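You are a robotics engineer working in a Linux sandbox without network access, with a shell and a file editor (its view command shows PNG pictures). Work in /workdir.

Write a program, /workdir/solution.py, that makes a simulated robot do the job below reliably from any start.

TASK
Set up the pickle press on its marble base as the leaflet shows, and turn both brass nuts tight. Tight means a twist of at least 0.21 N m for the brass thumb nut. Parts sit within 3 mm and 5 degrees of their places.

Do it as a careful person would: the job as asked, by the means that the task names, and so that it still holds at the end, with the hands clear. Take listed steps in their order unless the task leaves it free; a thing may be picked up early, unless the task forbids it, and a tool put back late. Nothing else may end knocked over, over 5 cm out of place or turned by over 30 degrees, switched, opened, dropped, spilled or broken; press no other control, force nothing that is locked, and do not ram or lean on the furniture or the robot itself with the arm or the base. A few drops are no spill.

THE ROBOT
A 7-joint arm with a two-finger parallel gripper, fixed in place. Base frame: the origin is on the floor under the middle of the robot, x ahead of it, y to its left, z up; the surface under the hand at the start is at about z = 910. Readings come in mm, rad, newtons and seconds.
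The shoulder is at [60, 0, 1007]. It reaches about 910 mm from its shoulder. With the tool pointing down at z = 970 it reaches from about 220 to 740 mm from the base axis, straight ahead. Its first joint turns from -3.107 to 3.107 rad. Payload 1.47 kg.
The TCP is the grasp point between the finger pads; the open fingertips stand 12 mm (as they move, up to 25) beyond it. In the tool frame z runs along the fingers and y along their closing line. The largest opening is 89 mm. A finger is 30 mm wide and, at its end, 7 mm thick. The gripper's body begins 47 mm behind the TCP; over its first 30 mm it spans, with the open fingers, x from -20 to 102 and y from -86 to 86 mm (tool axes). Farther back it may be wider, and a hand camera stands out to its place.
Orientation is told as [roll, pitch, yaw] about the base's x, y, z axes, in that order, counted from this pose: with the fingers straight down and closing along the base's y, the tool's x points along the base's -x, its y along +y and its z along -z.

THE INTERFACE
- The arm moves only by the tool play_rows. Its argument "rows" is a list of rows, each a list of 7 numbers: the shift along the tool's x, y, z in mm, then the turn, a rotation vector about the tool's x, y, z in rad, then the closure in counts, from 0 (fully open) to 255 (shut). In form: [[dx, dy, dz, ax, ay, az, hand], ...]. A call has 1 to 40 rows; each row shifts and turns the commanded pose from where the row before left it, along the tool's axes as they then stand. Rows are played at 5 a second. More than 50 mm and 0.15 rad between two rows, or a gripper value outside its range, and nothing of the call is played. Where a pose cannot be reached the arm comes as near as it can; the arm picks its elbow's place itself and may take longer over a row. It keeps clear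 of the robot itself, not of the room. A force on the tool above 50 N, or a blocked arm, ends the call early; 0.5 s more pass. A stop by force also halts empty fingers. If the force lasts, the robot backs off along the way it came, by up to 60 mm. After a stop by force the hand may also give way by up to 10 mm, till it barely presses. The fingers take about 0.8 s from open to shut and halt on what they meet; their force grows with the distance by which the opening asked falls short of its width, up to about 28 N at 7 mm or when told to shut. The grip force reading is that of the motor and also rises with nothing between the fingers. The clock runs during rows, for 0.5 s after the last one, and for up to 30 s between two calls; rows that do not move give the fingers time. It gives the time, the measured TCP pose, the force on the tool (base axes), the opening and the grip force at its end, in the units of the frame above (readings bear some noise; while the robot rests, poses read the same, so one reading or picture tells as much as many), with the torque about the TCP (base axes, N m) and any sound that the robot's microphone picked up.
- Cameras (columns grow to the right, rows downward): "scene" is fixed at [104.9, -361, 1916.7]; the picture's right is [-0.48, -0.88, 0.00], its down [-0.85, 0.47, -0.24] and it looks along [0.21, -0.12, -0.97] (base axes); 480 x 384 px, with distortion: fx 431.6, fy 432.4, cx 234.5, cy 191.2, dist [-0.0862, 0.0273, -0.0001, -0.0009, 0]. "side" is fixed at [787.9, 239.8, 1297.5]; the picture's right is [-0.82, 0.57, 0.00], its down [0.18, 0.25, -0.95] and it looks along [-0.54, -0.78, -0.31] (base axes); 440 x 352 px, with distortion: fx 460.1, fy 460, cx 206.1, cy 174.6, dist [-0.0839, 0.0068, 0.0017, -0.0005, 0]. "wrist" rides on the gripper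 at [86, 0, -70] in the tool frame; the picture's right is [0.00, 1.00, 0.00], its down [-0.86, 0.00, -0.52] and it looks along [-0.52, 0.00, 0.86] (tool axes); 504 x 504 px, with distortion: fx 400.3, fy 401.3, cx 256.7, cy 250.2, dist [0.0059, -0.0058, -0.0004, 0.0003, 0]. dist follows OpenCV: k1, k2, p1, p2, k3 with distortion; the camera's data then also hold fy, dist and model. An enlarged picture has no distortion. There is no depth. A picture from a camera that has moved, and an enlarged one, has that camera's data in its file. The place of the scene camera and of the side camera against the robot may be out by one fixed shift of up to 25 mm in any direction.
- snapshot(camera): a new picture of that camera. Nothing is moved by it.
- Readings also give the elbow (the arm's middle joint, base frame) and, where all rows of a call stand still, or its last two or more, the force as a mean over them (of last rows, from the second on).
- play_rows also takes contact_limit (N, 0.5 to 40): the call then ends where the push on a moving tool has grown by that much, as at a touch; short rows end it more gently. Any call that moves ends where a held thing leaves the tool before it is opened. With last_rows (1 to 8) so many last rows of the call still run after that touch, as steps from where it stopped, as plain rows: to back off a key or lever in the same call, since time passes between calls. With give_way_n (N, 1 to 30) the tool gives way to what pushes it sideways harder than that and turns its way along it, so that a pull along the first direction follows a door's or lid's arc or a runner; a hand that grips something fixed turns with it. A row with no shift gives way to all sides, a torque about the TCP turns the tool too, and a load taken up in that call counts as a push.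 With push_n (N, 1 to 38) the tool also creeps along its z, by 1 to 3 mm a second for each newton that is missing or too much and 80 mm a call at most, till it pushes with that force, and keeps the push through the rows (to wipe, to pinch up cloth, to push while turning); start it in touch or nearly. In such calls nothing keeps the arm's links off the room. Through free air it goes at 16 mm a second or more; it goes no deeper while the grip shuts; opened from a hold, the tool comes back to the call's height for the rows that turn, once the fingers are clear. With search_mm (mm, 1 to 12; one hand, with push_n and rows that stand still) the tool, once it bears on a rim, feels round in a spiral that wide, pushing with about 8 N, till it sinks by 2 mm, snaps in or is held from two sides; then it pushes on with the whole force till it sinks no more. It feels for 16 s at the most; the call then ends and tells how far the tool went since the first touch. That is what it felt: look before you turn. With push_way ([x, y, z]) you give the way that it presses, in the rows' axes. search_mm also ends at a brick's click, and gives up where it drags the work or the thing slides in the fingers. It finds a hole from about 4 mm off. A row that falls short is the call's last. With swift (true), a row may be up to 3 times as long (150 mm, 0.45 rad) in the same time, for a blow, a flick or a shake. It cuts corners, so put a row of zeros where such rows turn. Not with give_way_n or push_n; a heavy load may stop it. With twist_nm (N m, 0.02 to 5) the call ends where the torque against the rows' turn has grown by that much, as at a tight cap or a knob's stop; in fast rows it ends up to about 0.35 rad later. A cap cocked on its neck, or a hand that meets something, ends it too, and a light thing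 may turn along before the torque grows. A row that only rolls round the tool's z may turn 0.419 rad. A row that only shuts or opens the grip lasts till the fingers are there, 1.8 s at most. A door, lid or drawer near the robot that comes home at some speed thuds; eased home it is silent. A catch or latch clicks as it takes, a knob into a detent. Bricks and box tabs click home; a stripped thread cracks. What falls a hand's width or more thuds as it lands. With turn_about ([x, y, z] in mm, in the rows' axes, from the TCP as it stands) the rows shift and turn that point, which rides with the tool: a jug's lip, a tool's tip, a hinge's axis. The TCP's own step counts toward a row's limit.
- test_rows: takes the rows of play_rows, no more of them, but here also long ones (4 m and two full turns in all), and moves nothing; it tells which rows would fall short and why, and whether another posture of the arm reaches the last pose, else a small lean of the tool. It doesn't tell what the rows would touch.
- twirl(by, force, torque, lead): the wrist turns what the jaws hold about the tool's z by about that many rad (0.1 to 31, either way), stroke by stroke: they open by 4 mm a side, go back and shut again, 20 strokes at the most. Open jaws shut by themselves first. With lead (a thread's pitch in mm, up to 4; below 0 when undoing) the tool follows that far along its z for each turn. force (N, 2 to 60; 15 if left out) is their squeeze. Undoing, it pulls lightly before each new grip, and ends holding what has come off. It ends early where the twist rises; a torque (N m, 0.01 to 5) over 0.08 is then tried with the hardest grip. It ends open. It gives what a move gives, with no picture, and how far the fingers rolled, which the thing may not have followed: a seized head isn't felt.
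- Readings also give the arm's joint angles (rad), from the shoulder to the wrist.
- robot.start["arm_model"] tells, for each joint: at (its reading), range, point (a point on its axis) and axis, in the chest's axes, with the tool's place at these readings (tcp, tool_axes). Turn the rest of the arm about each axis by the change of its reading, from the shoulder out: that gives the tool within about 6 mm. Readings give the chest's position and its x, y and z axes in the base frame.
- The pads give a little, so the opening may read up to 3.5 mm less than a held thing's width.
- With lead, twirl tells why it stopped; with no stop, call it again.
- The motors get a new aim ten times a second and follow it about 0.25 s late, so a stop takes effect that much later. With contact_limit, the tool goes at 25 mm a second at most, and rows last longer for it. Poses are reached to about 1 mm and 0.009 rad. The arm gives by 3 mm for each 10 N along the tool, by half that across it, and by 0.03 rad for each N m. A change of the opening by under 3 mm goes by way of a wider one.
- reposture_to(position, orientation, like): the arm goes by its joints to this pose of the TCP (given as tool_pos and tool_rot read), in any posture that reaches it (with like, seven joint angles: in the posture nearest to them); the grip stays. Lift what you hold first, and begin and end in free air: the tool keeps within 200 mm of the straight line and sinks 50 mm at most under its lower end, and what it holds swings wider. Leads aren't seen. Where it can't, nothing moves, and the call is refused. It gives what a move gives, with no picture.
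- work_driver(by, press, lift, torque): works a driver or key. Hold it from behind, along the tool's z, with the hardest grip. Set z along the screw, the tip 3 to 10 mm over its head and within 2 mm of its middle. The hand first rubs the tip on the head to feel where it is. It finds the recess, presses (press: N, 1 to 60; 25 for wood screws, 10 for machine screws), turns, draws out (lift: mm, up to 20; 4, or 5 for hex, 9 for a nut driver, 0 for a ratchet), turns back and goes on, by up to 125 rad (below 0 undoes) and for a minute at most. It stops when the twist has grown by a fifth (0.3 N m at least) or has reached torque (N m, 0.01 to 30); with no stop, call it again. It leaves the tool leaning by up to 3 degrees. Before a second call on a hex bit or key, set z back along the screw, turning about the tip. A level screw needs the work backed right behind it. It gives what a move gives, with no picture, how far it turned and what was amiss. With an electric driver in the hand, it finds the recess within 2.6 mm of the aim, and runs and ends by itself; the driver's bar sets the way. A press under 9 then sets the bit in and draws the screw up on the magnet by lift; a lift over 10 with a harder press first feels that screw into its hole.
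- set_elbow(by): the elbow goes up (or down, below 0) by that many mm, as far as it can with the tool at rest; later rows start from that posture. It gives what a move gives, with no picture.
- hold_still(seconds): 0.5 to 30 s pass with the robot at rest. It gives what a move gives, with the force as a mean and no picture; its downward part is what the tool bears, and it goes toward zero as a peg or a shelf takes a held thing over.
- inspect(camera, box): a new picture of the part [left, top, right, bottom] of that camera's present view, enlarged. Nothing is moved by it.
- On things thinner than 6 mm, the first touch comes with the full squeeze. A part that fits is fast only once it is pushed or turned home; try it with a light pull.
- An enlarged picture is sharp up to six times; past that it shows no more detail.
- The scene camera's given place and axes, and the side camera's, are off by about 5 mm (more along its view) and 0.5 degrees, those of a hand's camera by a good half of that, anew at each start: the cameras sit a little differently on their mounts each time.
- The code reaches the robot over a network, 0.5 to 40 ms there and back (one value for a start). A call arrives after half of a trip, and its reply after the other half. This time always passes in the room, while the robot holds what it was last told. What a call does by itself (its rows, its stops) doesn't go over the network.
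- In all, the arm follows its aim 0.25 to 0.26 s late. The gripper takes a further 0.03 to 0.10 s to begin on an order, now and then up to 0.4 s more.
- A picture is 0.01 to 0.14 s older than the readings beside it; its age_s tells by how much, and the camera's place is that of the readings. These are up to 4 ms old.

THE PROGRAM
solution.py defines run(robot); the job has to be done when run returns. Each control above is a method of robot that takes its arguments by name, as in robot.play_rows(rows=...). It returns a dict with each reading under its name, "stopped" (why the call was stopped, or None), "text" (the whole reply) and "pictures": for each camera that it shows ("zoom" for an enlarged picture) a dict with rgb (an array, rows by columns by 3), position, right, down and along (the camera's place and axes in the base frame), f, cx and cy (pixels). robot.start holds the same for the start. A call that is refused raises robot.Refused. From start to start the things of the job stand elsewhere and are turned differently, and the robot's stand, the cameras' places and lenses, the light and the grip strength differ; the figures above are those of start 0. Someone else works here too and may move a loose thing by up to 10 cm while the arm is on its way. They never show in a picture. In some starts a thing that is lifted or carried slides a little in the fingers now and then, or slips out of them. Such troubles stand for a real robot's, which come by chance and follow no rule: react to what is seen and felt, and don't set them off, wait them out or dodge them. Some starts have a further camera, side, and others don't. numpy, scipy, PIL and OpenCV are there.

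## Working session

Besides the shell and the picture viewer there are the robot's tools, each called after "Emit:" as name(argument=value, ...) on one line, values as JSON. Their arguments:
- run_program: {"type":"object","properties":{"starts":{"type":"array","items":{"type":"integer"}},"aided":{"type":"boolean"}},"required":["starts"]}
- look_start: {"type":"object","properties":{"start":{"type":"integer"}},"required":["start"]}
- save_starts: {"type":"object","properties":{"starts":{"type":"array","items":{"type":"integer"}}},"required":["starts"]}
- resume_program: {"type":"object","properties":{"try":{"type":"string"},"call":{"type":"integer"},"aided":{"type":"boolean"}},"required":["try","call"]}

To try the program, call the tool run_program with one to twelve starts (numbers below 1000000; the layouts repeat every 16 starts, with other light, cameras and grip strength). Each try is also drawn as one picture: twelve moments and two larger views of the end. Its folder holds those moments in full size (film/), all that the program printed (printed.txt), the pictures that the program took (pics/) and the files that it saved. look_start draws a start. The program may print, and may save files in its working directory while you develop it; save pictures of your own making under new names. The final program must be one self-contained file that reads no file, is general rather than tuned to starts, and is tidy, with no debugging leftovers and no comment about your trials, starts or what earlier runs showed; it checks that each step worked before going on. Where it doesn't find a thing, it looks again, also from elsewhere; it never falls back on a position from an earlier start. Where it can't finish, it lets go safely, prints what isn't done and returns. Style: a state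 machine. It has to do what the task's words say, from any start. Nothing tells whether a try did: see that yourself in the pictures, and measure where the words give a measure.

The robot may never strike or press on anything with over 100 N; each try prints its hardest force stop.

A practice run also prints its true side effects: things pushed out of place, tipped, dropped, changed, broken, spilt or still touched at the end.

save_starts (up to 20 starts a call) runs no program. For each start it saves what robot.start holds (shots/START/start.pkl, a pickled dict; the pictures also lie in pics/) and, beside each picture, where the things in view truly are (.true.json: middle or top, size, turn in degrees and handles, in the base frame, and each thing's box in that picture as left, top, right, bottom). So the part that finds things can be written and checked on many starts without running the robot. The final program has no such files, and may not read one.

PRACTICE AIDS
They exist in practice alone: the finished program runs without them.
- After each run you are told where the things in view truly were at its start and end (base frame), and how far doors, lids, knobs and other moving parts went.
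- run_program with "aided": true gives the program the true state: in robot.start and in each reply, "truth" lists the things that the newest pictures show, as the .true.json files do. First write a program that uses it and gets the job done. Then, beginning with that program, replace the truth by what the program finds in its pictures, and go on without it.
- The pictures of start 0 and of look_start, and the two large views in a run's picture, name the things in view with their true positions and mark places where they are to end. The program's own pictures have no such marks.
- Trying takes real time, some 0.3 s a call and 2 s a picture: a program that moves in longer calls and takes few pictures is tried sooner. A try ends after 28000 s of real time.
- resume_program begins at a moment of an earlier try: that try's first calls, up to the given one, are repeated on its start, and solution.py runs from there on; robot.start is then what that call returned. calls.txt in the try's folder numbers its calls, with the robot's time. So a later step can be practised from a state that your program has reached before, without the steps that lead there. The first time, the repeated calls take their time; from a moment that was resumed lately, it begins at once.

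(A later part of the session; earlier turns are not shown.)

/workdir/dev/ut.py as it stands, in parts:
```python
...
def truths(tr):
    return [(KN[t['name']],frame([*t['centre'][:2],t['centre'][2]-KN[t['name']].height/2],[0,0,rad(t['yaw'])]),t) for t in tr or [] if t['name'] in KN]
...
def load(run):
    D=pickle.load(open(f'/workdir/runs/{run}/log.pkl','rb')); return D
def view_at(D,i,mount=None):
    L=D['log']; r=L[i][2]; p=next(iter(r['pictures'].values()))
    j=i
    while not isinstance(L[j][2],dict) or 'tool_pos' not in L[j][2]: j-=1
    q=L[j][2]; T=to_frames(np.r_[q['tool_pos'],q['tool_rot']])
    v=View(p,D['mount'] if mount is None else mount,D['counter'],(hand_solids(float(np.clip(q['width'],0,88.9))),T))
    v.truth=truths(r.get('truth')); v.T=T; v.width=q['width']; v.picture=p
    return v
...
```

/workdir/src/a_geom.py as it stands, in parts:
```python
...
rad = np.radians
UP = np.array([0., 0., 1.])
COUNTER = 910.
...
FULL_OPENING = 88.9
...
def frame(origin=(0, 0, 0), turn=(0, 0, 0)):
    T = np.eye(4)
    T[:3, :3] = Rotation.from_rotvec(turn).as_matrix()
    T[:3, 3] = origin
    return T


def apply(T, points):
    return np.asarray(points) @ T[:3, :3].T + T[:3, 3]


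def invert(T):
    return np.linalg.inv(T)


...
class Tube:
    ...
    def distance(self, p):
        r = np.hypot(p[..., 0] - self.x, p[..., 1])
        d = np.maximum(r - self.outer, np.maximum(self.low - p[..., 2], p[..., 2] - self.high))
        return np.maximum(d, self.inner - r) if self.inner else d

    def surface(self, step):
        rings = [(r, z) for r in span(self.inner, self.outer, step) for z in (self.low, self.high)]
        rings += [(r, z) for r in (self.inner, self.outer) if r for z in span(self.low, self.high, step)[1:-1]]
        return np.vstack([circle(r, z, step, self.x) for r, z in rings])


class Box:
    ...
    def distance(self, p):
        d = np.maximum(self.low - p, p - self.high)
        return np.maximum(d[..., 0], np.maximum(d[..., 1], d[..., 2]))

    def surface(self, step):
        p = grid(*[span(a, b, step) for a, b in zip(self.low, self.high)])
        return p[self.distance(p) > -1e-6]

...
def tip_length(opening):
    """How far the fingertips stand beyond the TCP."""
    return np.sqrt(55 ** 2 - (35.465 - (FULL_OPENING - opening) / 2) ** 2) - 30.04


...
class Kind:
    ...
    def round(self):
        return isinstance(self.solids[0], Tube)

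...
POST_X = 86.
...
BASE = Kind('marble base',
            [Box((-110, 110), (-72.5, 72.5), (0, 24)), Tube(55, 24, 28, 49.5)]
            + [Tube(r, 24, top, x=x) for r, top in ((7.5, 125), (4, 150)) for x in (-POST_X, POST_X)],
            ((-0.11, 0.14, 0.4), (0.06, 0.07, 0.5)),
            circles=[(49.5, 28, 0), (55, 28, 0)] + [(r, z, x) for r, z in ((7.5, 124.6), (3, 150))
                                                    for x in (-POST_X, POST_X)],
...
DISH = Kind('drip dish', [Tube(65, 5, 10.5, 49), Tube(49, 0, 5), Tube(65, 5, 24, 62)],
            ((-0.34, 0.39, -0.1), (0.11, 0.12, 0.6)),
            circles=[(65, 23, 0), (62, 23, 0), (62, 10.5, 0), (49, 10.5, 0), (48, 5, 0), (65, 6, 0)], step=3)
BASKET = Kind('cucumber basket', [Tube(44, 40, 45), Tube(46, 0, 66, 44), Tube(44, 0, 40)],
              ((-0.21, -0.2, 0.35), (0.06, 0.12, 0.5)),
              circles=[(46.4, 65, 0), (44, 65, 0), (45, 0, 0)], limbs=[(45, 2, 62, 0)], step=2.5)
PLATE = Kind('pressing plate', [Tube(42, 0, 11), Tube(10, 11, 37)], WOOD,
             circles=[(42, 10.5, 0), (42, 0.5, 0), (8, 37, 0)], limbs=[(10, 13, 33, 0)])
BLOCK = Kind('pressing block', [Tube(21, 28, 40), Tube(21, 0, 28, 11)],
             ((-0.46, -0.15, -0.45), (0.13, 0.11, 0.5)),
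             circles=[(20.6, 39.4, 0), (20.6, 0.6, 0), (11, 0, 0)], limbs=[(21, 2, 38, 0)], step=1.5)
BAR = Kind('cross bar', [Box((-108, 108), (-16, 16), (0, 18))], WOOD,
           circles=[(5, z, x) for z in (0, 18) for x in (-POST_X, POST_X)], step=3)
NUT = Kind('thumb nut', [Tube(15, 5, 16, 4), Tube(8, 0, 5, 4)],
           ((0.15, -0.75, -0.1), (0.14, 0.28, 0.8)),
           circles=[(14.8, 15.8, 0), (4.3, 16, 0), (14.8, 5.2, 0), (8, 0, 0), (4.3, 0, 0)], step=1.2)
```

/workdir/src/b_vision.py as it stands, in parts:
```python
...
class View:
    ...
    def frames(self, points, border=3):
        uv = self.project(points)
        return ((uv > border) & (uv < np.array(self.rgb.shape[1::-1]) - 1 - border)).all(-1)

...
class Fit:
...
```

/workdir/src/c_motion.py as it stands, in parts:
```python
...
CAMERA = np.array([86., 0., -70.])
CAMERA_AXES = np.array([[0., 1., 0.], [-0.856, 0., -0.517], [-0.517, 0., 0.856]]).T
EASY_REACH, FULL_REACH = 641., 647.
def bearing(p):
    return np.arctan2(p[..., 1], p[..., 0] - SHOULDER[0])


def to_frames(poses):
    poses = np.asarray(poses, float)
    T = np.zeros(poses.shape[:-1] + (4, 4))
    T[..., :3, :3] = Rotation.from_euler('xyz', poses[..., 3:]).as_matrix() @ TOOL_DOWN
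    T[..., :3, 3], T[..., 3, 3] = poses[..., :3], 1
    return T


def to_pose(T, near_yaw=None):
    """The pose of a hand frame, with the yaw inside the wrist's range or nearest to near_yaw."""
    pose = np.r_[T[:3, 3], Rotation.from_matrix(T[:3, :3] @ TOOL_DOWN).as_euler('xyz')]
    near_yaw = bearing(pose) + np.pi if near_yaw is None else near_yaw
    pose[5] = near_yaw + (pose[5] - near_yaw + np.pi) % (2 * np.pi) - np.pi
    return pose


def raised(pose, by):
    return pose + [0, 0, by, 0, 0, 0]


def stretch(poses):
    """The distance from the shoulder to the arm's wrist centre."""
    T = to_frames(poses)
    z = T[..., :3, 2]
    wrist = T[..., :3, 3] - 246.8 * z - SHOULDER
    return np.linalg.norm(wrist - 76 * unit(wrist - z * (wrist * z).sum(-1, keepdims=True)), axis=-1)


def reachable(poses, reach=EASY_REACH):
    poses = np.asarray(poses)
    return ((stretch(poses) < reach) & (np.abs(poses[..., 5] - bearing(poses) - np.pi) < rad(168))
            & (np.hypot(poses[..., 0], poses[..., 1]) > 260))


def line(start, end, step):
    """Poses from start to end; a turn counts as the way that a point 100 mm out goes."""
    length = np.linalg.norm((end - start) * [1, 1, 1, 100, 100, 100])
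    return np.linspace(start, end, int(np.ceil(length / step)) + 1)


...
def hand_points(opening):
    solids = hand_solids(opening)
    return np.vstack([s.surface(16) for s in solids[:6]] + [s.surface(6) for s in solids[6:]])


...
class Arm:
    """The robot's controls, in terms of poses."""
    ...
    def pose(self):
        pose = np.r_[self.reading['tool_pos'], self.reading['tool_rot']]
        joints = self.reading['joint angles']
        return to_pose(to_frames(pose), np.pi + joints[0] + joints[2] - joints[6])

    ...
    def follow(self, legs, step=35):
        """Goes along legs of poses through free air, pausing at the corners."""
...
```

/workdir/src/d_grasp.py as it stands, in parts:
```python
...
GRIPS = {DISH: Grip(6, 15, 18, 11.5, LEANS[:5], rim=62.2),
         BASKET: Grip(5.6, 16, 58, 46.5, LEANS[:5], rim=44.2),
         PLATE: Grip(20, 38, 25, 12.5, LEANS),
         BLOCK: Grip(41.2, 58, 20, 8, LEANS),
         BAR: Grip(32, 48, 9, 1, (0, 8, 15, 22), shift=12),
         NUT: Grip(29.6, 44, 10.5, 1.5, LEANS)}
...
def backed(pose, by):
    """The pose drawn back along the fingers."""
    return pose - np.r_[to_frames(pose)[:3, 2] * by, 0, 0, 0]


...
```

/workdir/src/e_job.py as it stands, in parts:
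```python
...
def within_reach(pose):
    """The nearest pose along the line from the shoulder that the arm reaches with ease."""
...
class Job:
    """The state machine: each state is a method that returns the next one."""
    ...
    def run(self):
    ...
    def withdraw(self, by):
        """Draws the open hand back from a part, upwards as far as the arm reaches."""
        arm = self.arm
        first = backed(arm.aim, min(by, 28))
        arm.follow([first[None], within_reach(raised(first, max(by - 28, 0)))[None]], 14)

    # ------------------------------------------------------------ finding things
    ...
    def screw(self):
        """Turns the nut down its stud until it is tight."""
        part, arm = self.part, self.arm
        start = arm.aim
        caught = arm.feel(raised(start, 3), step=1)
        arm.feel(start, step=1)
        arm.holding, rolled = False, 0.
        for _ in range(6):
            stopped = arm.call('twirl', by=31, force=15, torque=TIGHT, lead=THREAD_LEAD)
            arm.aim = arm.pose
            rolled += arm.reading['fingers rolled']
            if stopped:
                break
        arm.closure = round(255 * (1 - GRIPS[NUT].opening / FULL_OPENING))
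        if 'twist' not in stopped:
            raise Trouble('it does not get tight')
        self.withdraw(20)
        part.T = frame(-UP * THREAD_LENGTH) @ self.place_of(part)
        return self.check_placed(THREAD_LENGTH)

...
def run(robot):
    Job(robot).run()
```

View /workdir/o.png

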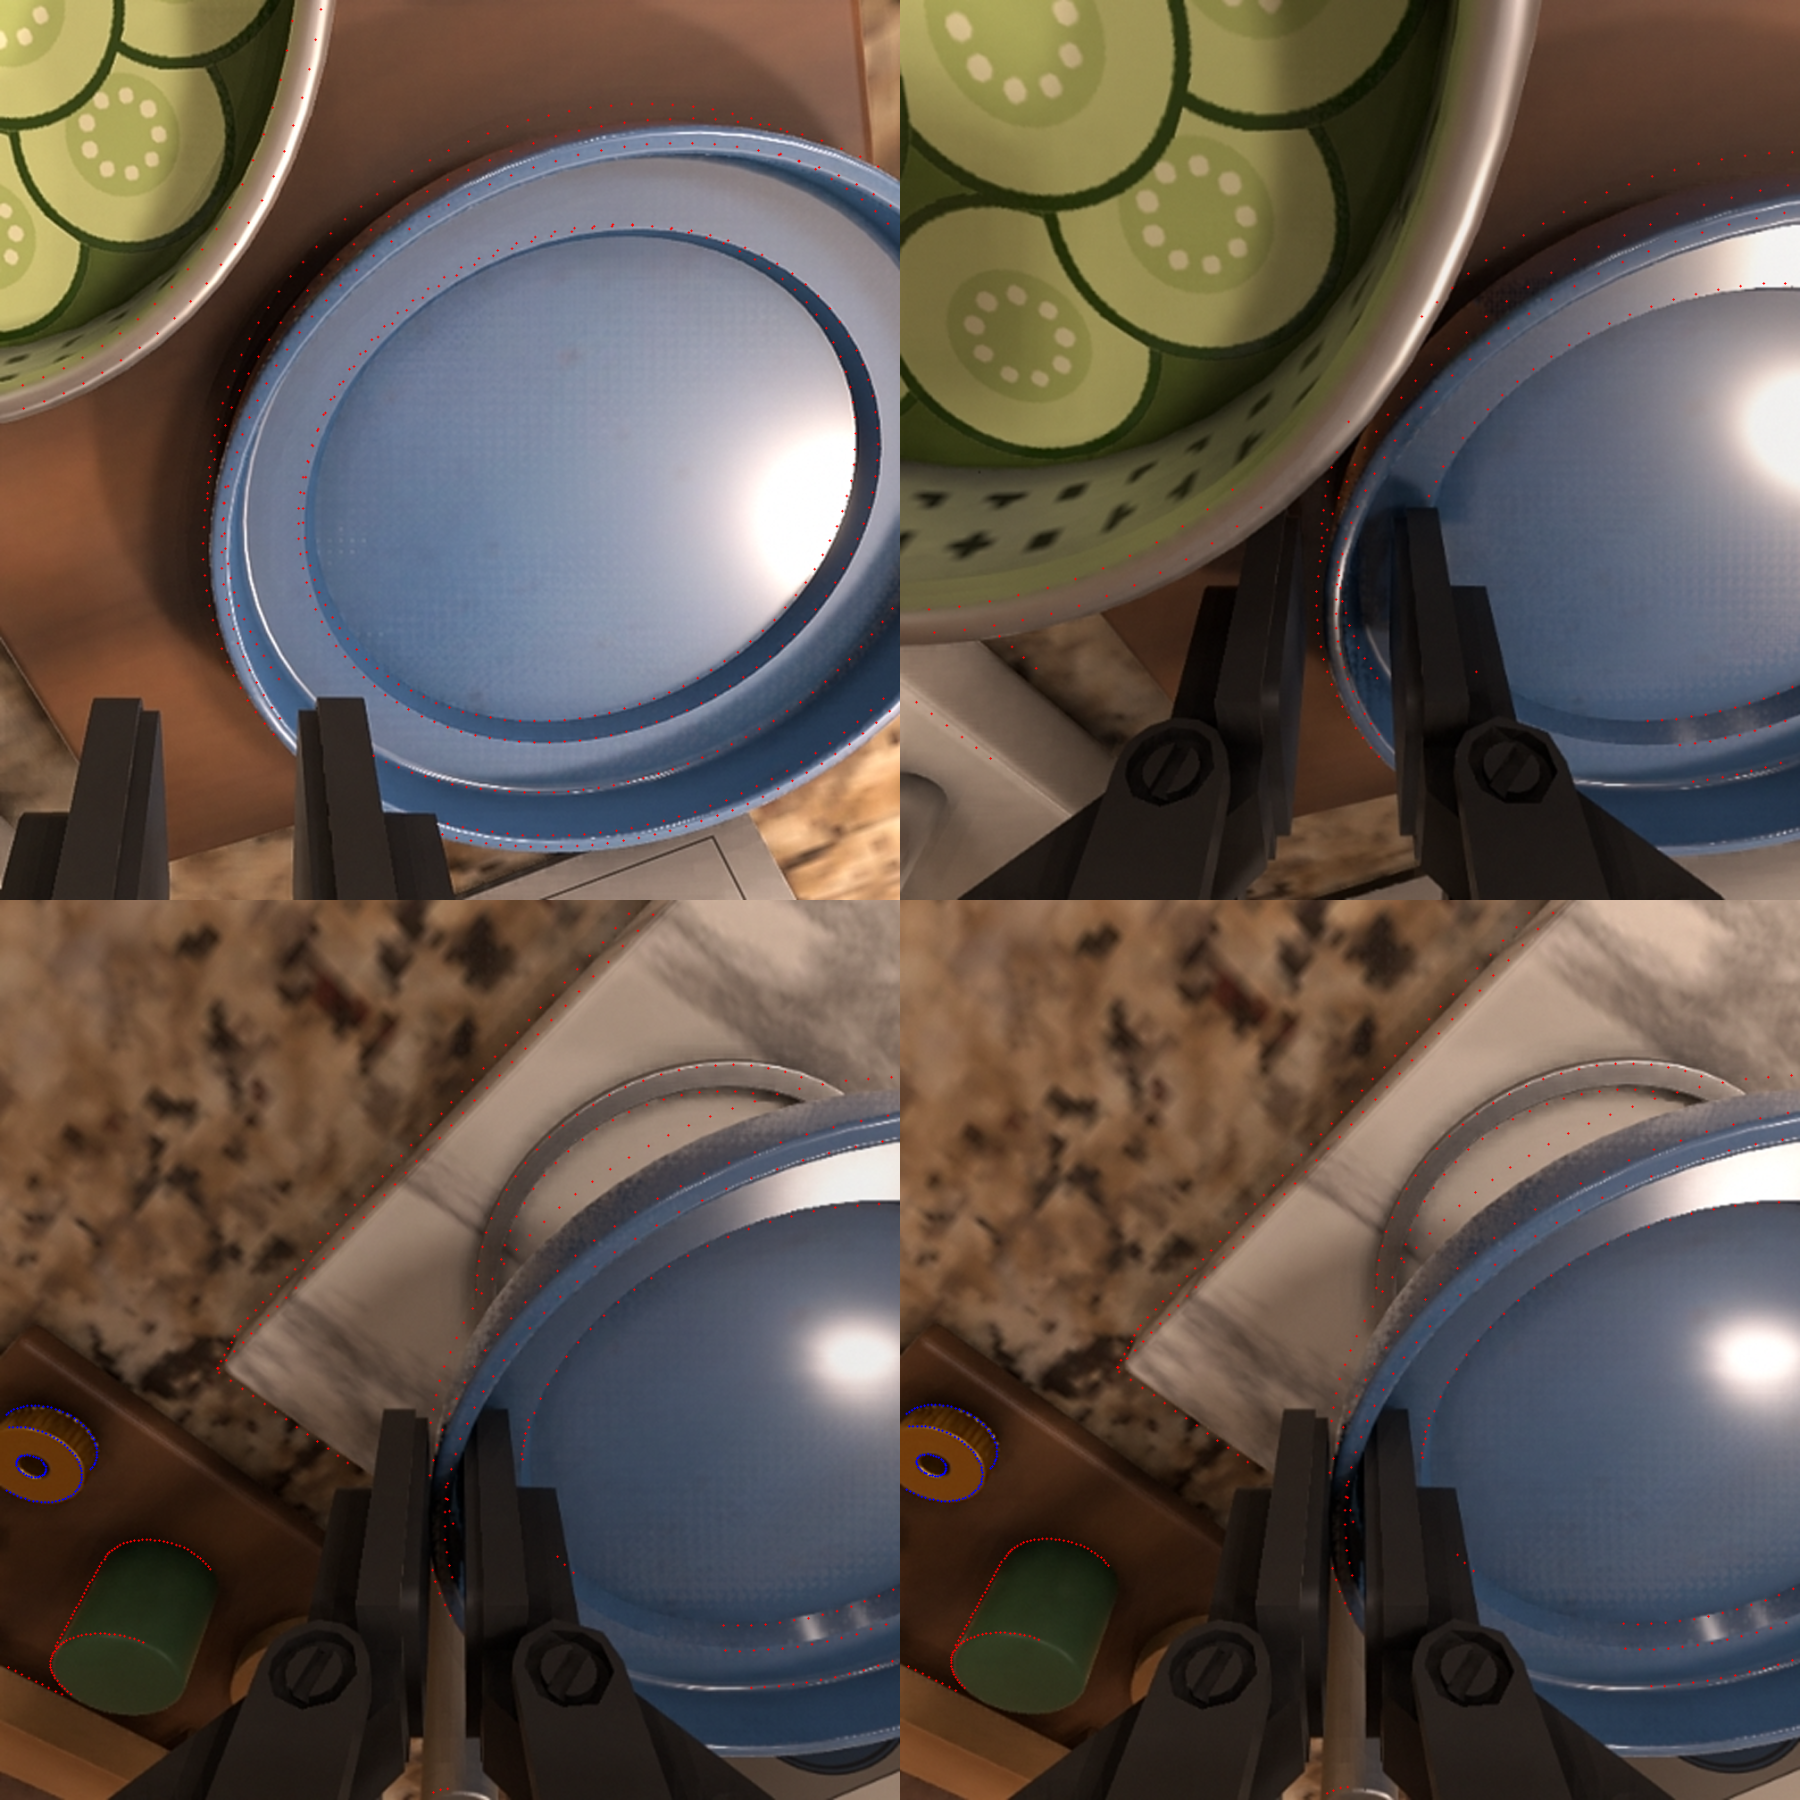

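```bash
cd /workdir && sed -n '/== approach/,$p' runs/018_start2/trace.txt | head -50 | cut -c1-200; python - <<'E'
import pickle
L=pickle.load(open('/workdir/runs/018_start2/log.pkl','rb'))['log']
for i,(n,k,r) in enumerate(L):
    if i>36 and n=='play_rows': print(i,r['text'][:600]); print(k['rows'][:2]); 
    if i>44: break
E
```

```text
 26  30.3 == approach drip dish
 27  62.0     play_ 2  [177.9, -464.3, 1196.6] [  0   8 -94] F [0.23, -0.02, -0.34] T [-0.01, 0.01, 0.01] w 14.8   
 28  66.4     play_ 18  [597.1, -308.6, 1028.2] [  0  -1 180] F [-0.1, 0.3, -0.3] T [0.01, 0.0, -0.04] w 14.8   
 29  67.2     repos   [594.6, -307.7, 1027.6] [   0   -1 -180] F [-0.5, 0.0, 0.2] T [0.0, 0.03, 0.04] w 14.8   
 30  67.2    search e0.51 c0.53 drip dish [ 590.1 -370.   932.5] yaw -0.0 tilt 0.6 ERR [-3.9 -0.  -1.5] (yaw -135 tilt 0)
 31  67.2    find e0.74 c0.54 drip dish [ 589.9 -371.   937.6] yaw -180.0 tilt 178.3 ERR [-4.1 -1.   3.6] (yaw -135 tilt 0)
 31  67.2 == approach drip dish
 31  67.2 !! TROUBLE the hand finds no way to take it
 31  67.2 == recover drip dish
 32  75.9     play_ 2  [594.5, -308.0, 1027.7] [   0   -1 -180] F [0.0, 0.07, 0.18] T [-0.03, -0.01, 0.03] w 14.8   
 33  78.0     play_ 8  [596.2, -307.5, 1088.1] [   0   -1 -180] F [0.1, 1.0, -0.2] T [0.0, -0.01, 0.03] w 14.8   
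 33  78.0 == locate drip dish
 34  79.8     play_ 2  [596.2, -307.6, 1088.1] [   0   -1 -180] F [-0.29, 0.07, 0.01] T [0.01, -0.04, 0.0] w 88.8   
 35  81.6     play_ 6  [573.6, -318.4, 1116.7] [  0   0 180] F [-0.4, 0.2, -0.3] T [0.01, -0.02, 0.01] w 88.8   
 36  82.3     repos   [574.1, -318.2, 1116.7] [  0   0 180] F [0.0, -0.7, 0.3] T [-0.04, -0.02, 0.0] w 88.8   
 38  84.1     play_ 6  [522.4, -305.1, 1173.9] [  0   0 160] F [-0.5, -0.6, 0.2] T [-0.01, -0.02, 0.0] w 88.8   
 39  84.9     repos   [521.4, -305.7, 1175.5] [  0   0 160] F [-0.3, 1.4, 0.2] T [0.0, 0.01, -0.03] w 88.8   
 40  84.9    find e0.93 c0.62 drip dish [ 593.1 -370.4  938.8] yaw 180.0 tilt 179.6 ERR [-0.9 -0.4  4.8] (yaw -135 tilt 0)
 40  84.9 == approach drip dish
 40  84.9 !! TROUBLE the hand finds no way to take it
 40  84.9 == recover drip dish
 41  90.9     play_ 2  [521.5, -305.8, 1175.7] [  0   0 160] F [0.24, 0.08, 0.08] T [0.02, -0.01, -0.02] w 14.6   
 42  92.0     play_ 10  [522.2, -304.3, 1200.2] [  0   0 160] F [0.0, 0.1, -0.4] T [0.01, -0.02, 0.04] w 14.6   
 42  92.0 !! TROUBLE the arm fell short of a pose
 42  92.0 == recover drip dish
 43  92.9     play_ 2  [521.7, -304.3, 1199.7] [  0   0 160] F [0.13, 0.02, -0.2] T [0.01, -0.01, 0.02] w 14.6   
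 44  93.7     play_ 12  [520.6, -304.7, 1201.1] [  0   0 160] F [0.0, 0.6, -0.6] T [-0.02, -0.01, 0.0] w 14.6   
 44  93.7 !! TROUBLE the arm fell short of a pose
 44  93.7 == recover drip dish
 45  94.6     play_ 2  [520.6, -304.6, 1200.9] [  0   0 160] F [-0.19, 0.0, 0.17] T [0.01, 0.01, -0.01] w 14.6   
 46  95.3     play_ 12  [519.6, -304.3, 1201.6] [  0   0 160] F [-0.3, 0.8, 0.8] T [0.02, -0.02, 0.0] w 14.6   
 46  95.3 !! TROUBLE the arm fell short of a pose
 46  95.3 == recover drip dish
 47  96.2     play_ 2  [520.0, -303.8, 1202.1] [  0   0 160] F [-0.06, -0.07, -0.01] T [0.03, 0.02, 0.02] w 14.6   
 48  96.9     play_ 12  [519.8, -304.0, 1202.0] [  0   0 160] F [0.6, -0.6, -1.2] T [0.04, -0.03, 0.01] w 14.6   
 48  96.9 !! TROUBLE the arm fell short of a pose
 48  96.9 == recover drip dish
 49  97.9     play_ 2  [519.9, -303.9, 1202.1] [  0   0 160] F [0.32, 0.26, -0.2] T [0.0, 0.0, 0.0] w 14.6   
 50  98.6     play_ 12  [519.2, -303.1, 1203.0] [  0   0 160] F [0.4, 0.7, 0.1] T [0.01, 0.02, 0.0] w 14.6   
 50  98.6 !! TROUBLE the arm fell short of a pose
 50  98.6 == recover drip dish
 51  99.5     play_ 2  [519.2, -303.2, 1203.0] [  0   0 160] F [-0.02, 0.14, -0.04] T [-0.01, -0.03, 0.02] w 14.6   
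 52 100.2     play_ 12  [518.7, -303.3, 1204.2] [  0   0 160] F [-0.3, 0.2, 0.3] T [-0.01, 0.01, 0.02] w 14.6   
 52 100.2 !! TROUBLE the arm fell short of a pose
 52 100.2 == give_up drip dish
38 time_s: 84.1
tool_pos: [522.4, -305.1, 1173.9]
tool_rot: [0.004, 0.002, 2.796]
wrist_force: [-0.5, -0.6, 0.2]
wrist_torque: [-0.01, -0.02, 0.0]
width: 88.8
gripper_force: 0.1
joint angles: [-0.211, 0.49, -0.679, 0.853, 0.312, 1.876, -0.386]
elbow: [222.2, -68.5, 1246.9]
joints allow a turn about the tool's z of: [3.665, -2.793]
chest position: [0.0, 0.0, 1007.1]
chest axes: [[1.0, 0.0, 0.0], [0.0, 1.0, 0.0], [0.0, 0.0, 1.0]]
[[-13.119854747966542, -3.0412249447030604, -10.909186137010238, 0.0, 0.0, 0.08726646252721659, 0], [-13.334989980596674, -1.886181484417989, -16.047865697593124, 0.0, 0.0, 0.08726646267221615, 0]]
41 time_s: 90.9
tool_pos: [521.5, -305.8, 1175.7]
tool_rot: [0.004, 0.002, 2.796]
wrist_force: [-0.2, -0.1, 0.5]
mean force: [0.24, 0.08, 0.08]
wrist_torque: [0.02, -0.01, -0.02]
width: 14.6
gripper_force: 0.0
joint angles: [-0.22, 0.496, -0.677, 0.838, 0.316, 1.887, -0.387]
elbow: [224.4, -70.4, 1246.8]
joints allow a turn about the tool's z of: [3.665, -2.793]
chest position: [0.0, 0.0, 1007.1]
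chest axes: [[1.0, 0.0, 0.0], [0.0, 1.0, 0.0], [0.0, 0.0, 1.0]]
[[0.0, -1.4210854715202004e-14, 0.0, 0.0, 0.0, 0.0, 212], [0.0, -1.4210854715202004e-14, 0.0, 0.0, 0.0, 0.0, 212]]
42 time_s: 92.0
tool_pos: [522.2, -304.3, 1200.2]
tool_rot: [0.003, 0.003, 2.798]
wrist_force: [0.0, 0.1, -0.4]
wrist_torque: [0.01, -0.02, 0.04]
width: 14.6
gripper_force: 0.0
joint angles: [-0.443, 0.688, -0.586, 0.37, 0.422, 2.124, -0.339]
elbow: [246.8, -119.1, 1203.2]
out of reach, approached as far as the arm can: row 3 (row 3: the arm is stretched; short by 4.0 mm and 0.0 rad)
joints allow a turn about the tool's z of: [3.491, -2.793]
chest position: [0.0, 0.0, 1007.1]
chest axes: [[1.0, 0.0, 0.0], [0.0, 1.0, 0.0], [0.0, 0.0, 1.0]]
[[0.0, -1.4210854715202004e-14, -9.333333333333258, 0.0, 0.0, 0.0, 212], [0.0, -1.4210854715202004e-14, -9.333333333333485, 0.0, 0.0, 0.0, 212]]
43 time_s: 92.9
tool_pos: [521.7, -304.3, 1199.7]
tool_rot: [0.003, 0.0, 2.796]
wrist_force: [0.9, -0.9, 0.6]
mean force: [0.13, 0.02, -0.2]
wrist_torque: [0.01, -0.01, 0.02]
width: 14.6
gripper_force: 0.0
joint angles: [-0.442, 0.686, -0.586, 0.375, 0.422, 2.124, -0.339]
elbow: [246.8, -119.1, 1203.2]
joints allow a turn about the tool's z of: [3.491, -2.793]
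chest position: [0.0, 0.0, 1007.1]
chest axes: [[1.0, 0.0, 0.0], [0.0, 1.0, 0.0], [0.0, 0.0, 1.0]]
[[-1.1368683772161603e-13, 0.0, -2.2737367544323206e-13, 1.6653245449485616e-19, 5.030723060338922e-20, -9.055629239095728e-18, 212], [-1.1368683772161603e-13, 0.0, -2.2737367544323206e-13, 1.6653245449485616e-19, 5.030723060338922e-20, -9.055629239095728e-18, 212]]
44 time_s: 93.7
tool_pos: [520.6, -304.7, 1201.1]
tool_rot: [0.003, 0.002, 2.796]
wrist_force: [0.0, 0.6, -0.6]
wrist_torque: [-0.02, -0.01, 0.0]
width: 14.6
gripper_force: 0.0
joint angles: [-0.445, 0.684, -0.586, 0.372, 0.422, 2.126, -0.34]
elbow: [245.5, -121.5, 1207.5]
out of reach, approached as far as the arm can: row 1 (row 1: the arm is stretched; short by 8.0 mm and 0.0 rad)
joints allow a turn about the tool's z of: [3.316, -2.793]
chest position: [0.0, 0.0, 1007.1]
chest axes: [[1.0, 0.0, 0.0], [0.0, 1.0, 0.0], [0.0, 0.0, 1.0]]
[[0.0, 0.0, -9.333333333333485, 1.6653245449485616e-19, 5.030723060338922e-20, -9.055629239095728e-18, 212], [0.0, -4.263256414560601e-14, -9.33333333333303, 1.6653245449485616e-19, 5.030723060338922e-20, -9.055629239095728e-18, 212]]
45 time_s: 94.6
tool_pos: [520.6, -304.6, 1200.9]
tool_rot: [0.003, 0.002, 2.796]
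wrist_force: [-0.1, -0.5, 0.2]
mean force: [-0.19, 0.0, 0.17]
wrist_torque: [0.01, 0.01, -0.01]
width: 14.6
gripper_force: 0.0
joint angles: [-0.445, 0.684, -0.586, 0.374, 0.422, 2.128, -0.34]
elbow: [245.5, -121.5, 1207.5]
joints allow a turn about the tool's z of: [3.491, -2.793]
chest position: [0.0, 0.0, 1007.1]
chest axes: [[1.0, 0.0, 0.0], [0.0, 1.0, 0.0], [0.0, 0.0, 1.0]]
[[-1.1368683772161603e-13, -1.4210854715202004e-14, 0.0, -1.665342802874112e-19, 1.1102363790765854e-19, -5.668984837946199e-18, 212], [-1.1368683772161603e-13, -1.4210854715202004e-14, 0.0, -1.665342802874112e-19, 1.1102363790765854e-19, -5.668984837946199e-18, 212]]
```

```bash
cd /workdir && python - <<'E'
import json,glob,pickle
for s in range(16):
    st=pickle.load(open(f'shots/{s}/start.pkl','rb'))
    seen={}
    for f in glob.glob(f'shots/{s}/**/*.true.json',recursive=True):
        j=json.load(open(f))
        for t in (j if isinstance(j,list) else j.get('things',j)):
            seen[(t['name'],tuple(t['centre']))]=t
    print(s,st['tool_pos'],[(n.split()[-1],c,t.get('yaw')) for (n,c),t in seen.items() if n.split()[-1] in('leaflet','plug','board') and 'cutting' not in n], sum(n in('press base','drip dish','cucumber basket','wooden pressing plate','green pressing block','cross bar','brass thumb nut') for n,c in seen))
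print(t)
E
```

```text
0 [346.3, -156.0, 1247.3] [('board', (531.0, -316.0, 916.0), -143.0)] 8
1 [46.9, -317.0, 1262.7] [('plug', (-53.0, -562.0, 1060.0), 135.0)] 8
2 [16.2, -391.0, 1224.2] [('plug', (-53.0, -562.0, 1060.0), 135.0)] 8
3 [462.6, -185.5, 1188.2] [('board', (537.0, -353.0, 916.0), -135.0)] 8
4 [-79.8, -383.3, 1195.0] [('plug', (-53.0, -562.0, 1060.0), 135.0)] 8
5 [254.3, -297.8, 1248.7] [('plug', (-53.0, -491.0, 1060.0), 135.0), ('board', (241.0, -580.0, 920.0), -135.0), ('board', (537.0, -283.0, 916.0), -135.0), ('leaflet', (544.0, -544.0, 1055.0), -135.0)] 8
6 [168.7, 352.8, 1248.9] [('board', (336.0, 547.0, 916.0), -40.0)] 8
7 [256.9, -295.6, 1225.9] [('plug', (-53.0, -491.0, 1060.0), 135.0), ('board', (525.0, -255.0, 916.0), -132.0), ('board', (226.0, -577.0, 920.0), -138.0), ('leaflet', (544.0, -544.0, 1055.0), -135.0)] 8
8 [329.6, -235.7, 1194.7] [('board', (537.0, -353.0, 916.0), -135.0)] 8
9 [238.2, -316.3, 1159.0] [('plug', (-53.0, -491.0, 1060.0), 135.0), ('board', (225.0, -586.0, 920.0), -133.0), ('board', (527.0, -289.0, 916.0), -136.0), ('leaflet', (544.0, -544.0, 1055.0), -135.0)] 8
10 [311.9, -73.9, 1176.1] [('board', (540.0, -272.0, 916.0), -130.0)] 8
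11 [182.9, -399.5, 1219.7] [('plug', (-123.0, -562.0, 1060.0), 135.0), ('board', (140.0, -665.0, 920.0), -133.0), ('leaflet', (474.0, -615.0, 1055.0), -135.0), ('board', (467.0, -353.0, 916.0), -135.0)] 8
12 [362.3, -214.3, 1237.3] [('plug', (260.0, -385.0, 1060.0), 180.0), ('board', (530.0, -240.0, 920.0), -90.0)] 8
13 [87.2, -426.3, 1182.7] [('plug', (-159.0, -597.0, 1060.0), 135.0), ('board', (134.0, -686.0, 920.0), -135.0), ('board', (431.0, -389.0, 916.0), -135.0), ('leaflet', (438.0, -650.0, 1055.0), -135.0)] 8
14 [-70.3, -367.2, 1232.7] [('plug', (-53.0, -562.0, 1060.0), 135.0)] 8
15 [371.2, -124.0, 1234.0] [('board', (530.0, -240.0, 920.0), -90.0), ('leaflet', (719.0, 0.0, 1055.0), -90.0)] 8
{'name': 'bowl cupboard drawer', 'centre': [409.0, -125.0, 786.0], 'handles': [[164.0, -125.0, 803.0]], 'moves': 'slides', 'axis': [-1.0, 0.0, 0.0], 'now': 0.0, 'shut_open': [0.0, 475.0]}
```

```bash
cd /workdir && ls runs/011_start6 | head; python - <<'E'
import pickle,glob
for f in glob.glob('/workdir/runs/011_start6/*.pkl'):
    L=pickle.load(open(f,'rb'))
    seen={}
    for e in L:
        for t in e.get('truth') or []: seen[(t['name'],tuple(t['centre']))]=t
    for (n,c),t in seen.items(): print(n,c,t.get('yaw'),t.get('size'))
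E
```

```text
calls.txt
film
film.png
log.pkl
pics
printed.txt
solution.py
press base (473.0, 357.0, 985.0) 54.0 [220.0, 145.0, 150.0]
drip dish (348.0, 605.0, 934.0) -40.0 [130.0, 130.0, 24.0]
cucumber basket (248.0, 509.0, 955.0) -39.0 [93.0, 93.0, 66.0]
wooden pressing plate (651.0, 296.0, 940.0) -43.0 [84.0, 84.0, 37.0]
green pressing block (597.0, 230.0, 942.0) -43.0 [42.0, 42.0, 40.0]
cross bar (698.0, 141.0, 919.0) 46.0 [216.0, 32.0, 18.0]
brass thumb nut (641.0, 196.0, 930.0) -46.0 [30.0, 30.0, 16.0]
brass thumb nut (606.0, 149.0, 930.0) 130.0 [30.0, 30.0, 16.0]
blender plug (562.0, -53.0, 1060.0) -135.0 [23.0, 22.0, 17.0]
bar board (632.0, 224.0, 920.0) -43.0 [170.0, 220.0, 20.0]
blender cord (765.0, 153.0, 925.0) None None
bowl cupboard drawer (484.0, 237.0, 786.0) None None
pickle press leaflet (615.0, 544.0, 1055.0) -45.0 [420.0, 136.0, 290.0]
wine glass (860.0, 410.0, 1032.0) -45.0 [81.0, 79.0, 245.0]
```

```bash
cd /workdir && cat > dev/fake.py <<'E'
# kinematic stand-in for the robot with oracle vision: checks planning and clearances
exec(open('/workdir/dev/ut.py').read())
import traceback
PLUG={**{s:(-53,-562) for s in (0,1,2,3,4,8,14)},**{s:(-53,-491) for s in (5,7,9,10)},11:(-123,-562),13:(-159,-597),12:(260,-385),15:(260,-385),6:(562,-53)}
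def layout(s):
    seen={}
    for f in glob.glob(f'/workdir/shots/{s}/**/*.true.json',recursive=True):
        j=json.load(open(f))
        for t in (j if isinstance(j,list) else j.get('things',j)): seen[(t['name'],tuple(t['centre']))]=t
    a=rad({12:0,15:0,6:45}.get(s,-45)); v=np.array([np.cos(a),np.sin(a),0]); u=np.array([np.sin(a),-np.cos(a),0])
    plug=np.r_[PLUG[s],1060]; leaf=plug-384.5*u+459.6*v-5*UP; n=-v*np.cos(rad(18))+UP*np.sin(rad(18))
    return [[k,T] for k,T,t in truths(list(seen.values()))],[(-u,-u@plug-13),(n,n@leaf+21)],u,v
class Fake:
    class Refused(Exception): pass
    def __init__(s,n,verbose=False):
        s.things,s.planes,s.u,s.v=layout(n); s.start=pickle.load(open(f'/workdir/shots/{n}/start.pkl','rb'))
        s.T=to_frames(np.r_[s.start['tool_pos'],s.start['tool_rot']]); s.yaw=Arm(s).pose[5]; s.w=88.8; s.held=None; s.t=0; s.calls=0; s.npic=0
        s.min={}; s.state=''; s.verbose=verbose; s.hook=None; s.rest={id(t):t[1][2,3] for t in s.things}
    def reply(s,stopped=None,**k):
        p=to_pose(s.T,s.yaw); s.yaw=p[5]; b=bearing(p); s.calls+=1; s.t+=0.5
        if abs(p[5]-b-np.pi)>rad(172): print('   WRIST LIMIT',s.state,np.degrees(p[5]-b))
        if s.hook: s.hook(s)
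        return dict(tool_pos=list(p[:3]),tool_rot=list(p[3:]),width=s.w,stopped=stopped,text='',wrist_force=[0,0,0],wrist_torque=[0,0,0],**{'mean force':[0,0,0],'joint angles':[b,0,0,0,0,0,np.pi+b-p[5]]},**k)
    def base(s): return next(T for k,T in s.things if k is BASE)
    def floor(s,th):
        k,T=th; l=apply(invert(s.base()),T[:3,3])
        if k is NUT and np.hypot(abs(l[0])-POST_X,l[1])<3: return COUNTER+149.5
        if np.hypot(*l[:2])<4: return COUNTER+{DISH:24,BASKET:29,PLATE:73.5,BLOCK:84.5,BAR:125}.get(k,0)
        return COUNTER
    def check(s,guarded):
        H=apply(s.T,hand_points(round(s.w))); worst=(min((H@n-o).min() for n,o in s.planes),'plane')
        worst=min(worst,(H[:,2].min()-COUNTER,'counter'))
        for th in s.things:
            if th is s.held: continue
            if np.linalg.norm(th[1][:2,3]-s.T[:2,3])>330: continue
            L=apply(invert(th[1]),H); d=min(so.distance(L).min() for so in th[0].solids)
            if not(s.state in('take','screw','let_go','drag') and th[0] is s.job.part.kind): worst=min(worst,(d,th[0].name))
        if s.held and not guarded and s.state not in('take',):
            P=apply(s.held[1],s.held[0].surface(4))
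            worst=min(worst,(min((P@n-o).min() for n,o in s.planes),'held-plane'))
            for th in s.things:
                if th is not s.held and np.linalg.norm(th[1][:2,3]-s.T[:2,3])<330:
                    L=apply(invert(th[1]),P); worst=min(worst,(min(so.distance(L).min() for so in th[0].solids),'held-'+th[0].name))
        key=(s.state,s.job.part.kind.name)
        if worst<s.min.get(key,(99,)): s.min[key]=worst
    def goto(s,T,guarded=False):
        if stretch(to_pose(T))>648.5: print('   SHORT',s.state,s.job.part.kind.name,to_pose(T)[:3]); return 'short'
        a,b=to_pose(s.T,s.yaw),to_pose(T,s.yaw)
        for p in line(a,b,0.3 if guarded and s.held else 12)[1:]:
            N=to_frames(p)
            if s.held:
                P=N@s.rel
                if guarded and P[2,3]<s.floor([s.held[0],P]) and P[2,3]<s.held[1][2,3]: return 'touch'
                s.held[1]=P
            s.T=N; s.yaw=p[5]
            if not guarded: s.check(False)
        if guarded: s.check(True)
    def grip(s,c):
        w=FULL_OPENING*(1-c/255)
        if s.held and w>s.w+0.5: s.held=None
        if not s.held and w<s.w-0.5:
            for th in s.things:
                g=GRIPS.get(th[0]); l=apply(invert(th[1]),s.T[:3,3]+s.T[:3,2]*tip_length(s.w))
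                if g and w<g.width and -6<l[2]<th[0].height and (abs(np.hypot(*l[:2])-g.rim)<8 if th[0].round else abs(l[0])<100 and abs(l[1])<6):
                    s.held=th; s.rel=invert(s.T)@th[1]
        s.w=GRIPS[s.held[0]].width if s.held else w
    def play_rows(s,rows,contact_limit=None,**k):
        assert 1<=len(rows)<=40
        for r in rows:
            assert np.linalg.norm(r[:3])<=50 and np.linalg.norm(r[3:6])<=0.15+1e-9,r
            s.t+=max(0.2,np.linalg.norm(r[:3])/25 if contact_limit else 0)
            s.grip(r[6]); x=s.goto(s.T@frame(r[:3],r[3:6]),contact_limit is not None)
            if x=='touch': return s.reply("the force on the tool changed; on the row's line")
            if x: break
        return s.reply()
    def reposture_to(s,position,orientation,like):
        if s.goto(to_frames(np.r_[position,orientation])): raise s.Refused('short')
        return s.reply()
    def hold_still(s,seconds): s.t+=seconds; return s.reply()
    def twirl(s,**k):
        if s.held: s.held[1]=frame(-UP*6.5)@s.held[1]
        s.held=None; s.w=44; s.t+=100; s.T=frame(-UP*3.5)@s.T
        return s.reply('the twist at the wrist rose',**{'fingers rolled':32})
    def pic(s):
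        s.npic+=1; A=s.T[:3,:3]@CAMERA_AXES
        return dict(s.start['pictures']['wrist'],position=apply(s.T,CAMERA),right=A[:,0],down=A[:,1],along=A[:,2])
    def snapshot(s,camera): return dict(pictures={camera:s.pic() if camera=='wrist' else s.start['pictures'][camera]})
    def inspect(s,camera,box): return dict(pictures={'zoom':s.pic()})
def oracle(F):
    g=globals()
    def fit(th): return Fit(frame(np.random.normal(0,.15,3)*[1,1,th[0] is not BASE])@th[1],.9,.9)
    def search(kind,seeds,*a,**k):
        th=min((t for t in F.things if t[0] is kind),key=lambda t:np.linalg.norm(t[1][:3,3]-seeds[0][:3,3]))
        return fit(th) if np.linalg.norm(th[1][:3,3]-seeds[0][:3,3])<20 else Fit(seeds[0])
    def find(kind,views,middle,others,taken=(),**k):
        for th in F.things:
            c=apply(th[1],UP*kind.height/2)
            if th[0] is kind and all(np.linalg.norm(c[:2]-t[:2])>20 for t in taken) and any(v.frames(c,10) for v in views): return fit(th)
        return Fit(np.eye(4))
    g.update(search=search,find=find,calibrate=lambda *a:np.zeros(6),match_pictures=lambda *a:[],triangulate=lambda *a:None,steep_planes=lambda *a:F.planes,counter_colour=lambda *a:np.zeros(3))
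def play(n,hook=None,verbose=False):
    F=Fake(n); oracle(F); F.hook=hook; job=F.job=Job(F); t0=time.time()
    for name in 'survey locate approach take carry set_down let_go check_placed screw recover finish give_up drag audit put_down'.split():
        if hasattr(job,name):
            def mk(name,f):
                def h(*a,**k):
                    F.state=name; t=time.time()
                    try: return f(*a,**k)
                    finally:
                        if verbose or time.time()-t>6: print('   ',name,job.part.kind.name,to_pose(F.T,F.yaw)[:3],np.degrees(to_pose(F.T,F.yaw)[3:]),'aside' if job.aside is not None else '',f'{time.time()-t:.1f}s')
                return h
            setattr(job,name,mk(name,getattr(job,name)))
    try: job.run()
    except Exception: traceback.print_exc()
    print(f'layout {n}: sim {F.t:.0f}s calls {F.calls} pics {F.npic} cpu {time.time()-t0:.0f}s; tight:',[(k[0],k[1].split()[-1],round(v[0],1),v[1].split()[-1]) for k,v in F.min.items() if v[0]<5],flush=True)
    return F
if __name__=='__main__':
    for n in [int(a) for a in sys.argv[1:] if a!='-v']: play(n,verbose='-v' in sys.argv)
E
python - <<'E'
s=open('/workdir/src/e_job.py').read()
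s=s.replace("""        first = backed(arm.aim, min(by, 28))
        arm.follow([first[None], within_reach(raised(first, max(by - 28, 0)))[None]], 14)
""","""        way = line(arm.aim, backed(arm.aim, min(by, 28)), 2)
        first = way[:max(1, np.cumprod(reachable(way, FULL_REACH)).sum())][-1]
        arm.follow([first[None], within_reach(raised(first, max(by - 28, 0)))[None]], 14)
""")
open('/workdir/src/e_job.py','w').write(s)
E
timeout 550 python dev/fake.py 0 -v
```

```text
    survey marble base [ 190.56 -473.54 1196.56] [  0.     8.   267.11]  0.7s
    approach drip dish [ 526.63 -363.17 1028.25] [  0.   0. 292.]  1.1s
    take drip dish [ 526.38 -363.38  970.28] [  0.   0. 292.]  0.1s
    carry drip dish [ 327.   -502.26 1036.13] [  0.   0. 270.]  1.8s
    set_down drip dish [ 326.88 -502.62  970.32] [  0.   0. 270.]  0.2s
    let_go drip dish [ 326.88 -502.62 1030.32] [  0.   0. 270.]  0.0s
    check_placed drip dish [ 326.88 -502.62 1030.32] [  0.   0. 270.]  0.0s
    approach cucumber basket [ 512.87 -277.44 1038.44] [  0.   0. 277.]  1.0s
    take cucumber basket [ 512.56 -277.49 1005.01] [  0.   0. 277.]  0.1s
    carry cucumber basket [ 433.4  -502.26 1045.11] [  0.   0. 270.]  1.0s
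    set_down cucumber basket [ 433.11 -501.96 1010.27] [  0.   0. 270.]  0.1s
    let_go cucumber basket [ 433.11 -501.96 1070.27] [  0.   0. 270.]  0.0s
    check_placed cucumber basket [ 433.11 -501.96 1070.27] [  0.   0. 270.]  0.0s
    approach pressing plate [ 279.02 -672.31 1005.23] [  0. -15. 267.]  0.9s
    take pressing plate [ 278.28 -683.74  973.7 ] [  0. -15. 267.]  0.1s
    carry pressing plate [ 389.2  -498.18 1065.61] [  0. -15. 270.]  0.7s
    set_down pressing plate [ 389.28 -497.89 1023.75] [  0. -15. 270.]  0.2s
    let_go pressing plate [ 389.28 -490.64 1082.8 ] [  0. -15. 270.]  0.1s
    check_placed pressing plate [ 389.28 -490.64 1082.8 ] [  0. -15. 270.]  0.0s
    approach pressing block [ 217.3  -628.04  998.76] [  0.   0. 267.]  1.1s
    take pressing block [ 216.89 -628.33  965.5 ] [  0.   0. 267.]  0.1s
    carry pressing block [ 389.2  -502.26 1072.24] [  0.   0. 270.]  0.7s
    set_down pressing block [ 389.12 -502.59 1026.04] [  0.   0. 270.]  0.2s
    let_go pressing block [ 389.12 -502.59 1086.04] [  0.   0. 270.]  0.1s
    check_placed pressing block [ 389.12 -502.59 1086.04] [  0.   0. 270.]  0.0s
    approach cross bar [ 164.1  -685.12  998.61] [-14.   0. -48.]  0.8s
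    take cross bar [ 155.91 -692.3   966.98] [-14.   0. -48.]  0.1s
    carry cross bar [ 380.72 -510.74 1105.51] [ 0.  0. 45.]  0.5s
    set_down cross bar [ 377.97 -507.97 1060.18] [-14.   0.  45.]  0.2s
    let_go cross bar [ 373.18 -503.18 1119.34] [-14.   0.  45.]  0.1s
    check_placed cross bar [ 373.18 -503.18 1119.34] [-14.   0.  45.]  0.0s
    approach thumb nut [ 198.86 -560.05  993.16] [ 0.  0. 42.]  0.5s
    take thumb nut [ 199.05 -559.91  960.47] [ 0.  0. 42.]  0.1s
    carry thumb nut [ 319.79 -545.02 1106.15] [ 0.  0. 45.]  0.3s
    set_down thumb nut [ 328.75 -563.15 1086.2 ] [ 0.  0. 45.]  0.1s
    check_placed thumb nut [ 324.44 -554.12 1102.7 ] [ 0.  0. 45.]  0.0s
    screw thumb nut [ 324.44 -554.12 1102.7 ] [ 0.  0. 45.]  0.1s
    approach thumb nut [ 153.1  -601.18  993.15] [ 0.  0. 42.]  0.6s
    take thumb nut [ 152.94 -600.97  960.14] [ 0.  0. 42.]  0.1s
    carry thumb nut [ 450.01 -441.45 1106.15] [ 0.  0. 45.]  0.6s
    set_down thumb nut [ 450.08 -441.4  1085.73] [ 0.  0. 45.]  0.1s
    check_placed thumb nut [ 450.08 -441.4  1102.23] [ 0.  0. 45.]  0.0s
    screw thumb nut [ 450.08 -441.4  1102.23] [ 0.  0. 45.]  0.1s
The press is set up and both nuts are tight.
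    finish marble base [ 423.59 -411.43 1180.  ] [ 0.  0. 45.]  0.1s
layout 0: sim 405s calls 137 pics 57 cpu 15s; tight: [('set_down', 'dish', np.float64(4.9), 'base'), ('set_down', 'plate', np.float64(3.1), 'basket'), ('take', 'bar', np.float64(3.6), 'plane'), ('set_down', 'bar', np.float64(-1.2), 'block'), ('let_go', 'bar', np.float64(-2.2), 'block'), ('set_down', 'nut', np.float64(3.2), 'base')]
```

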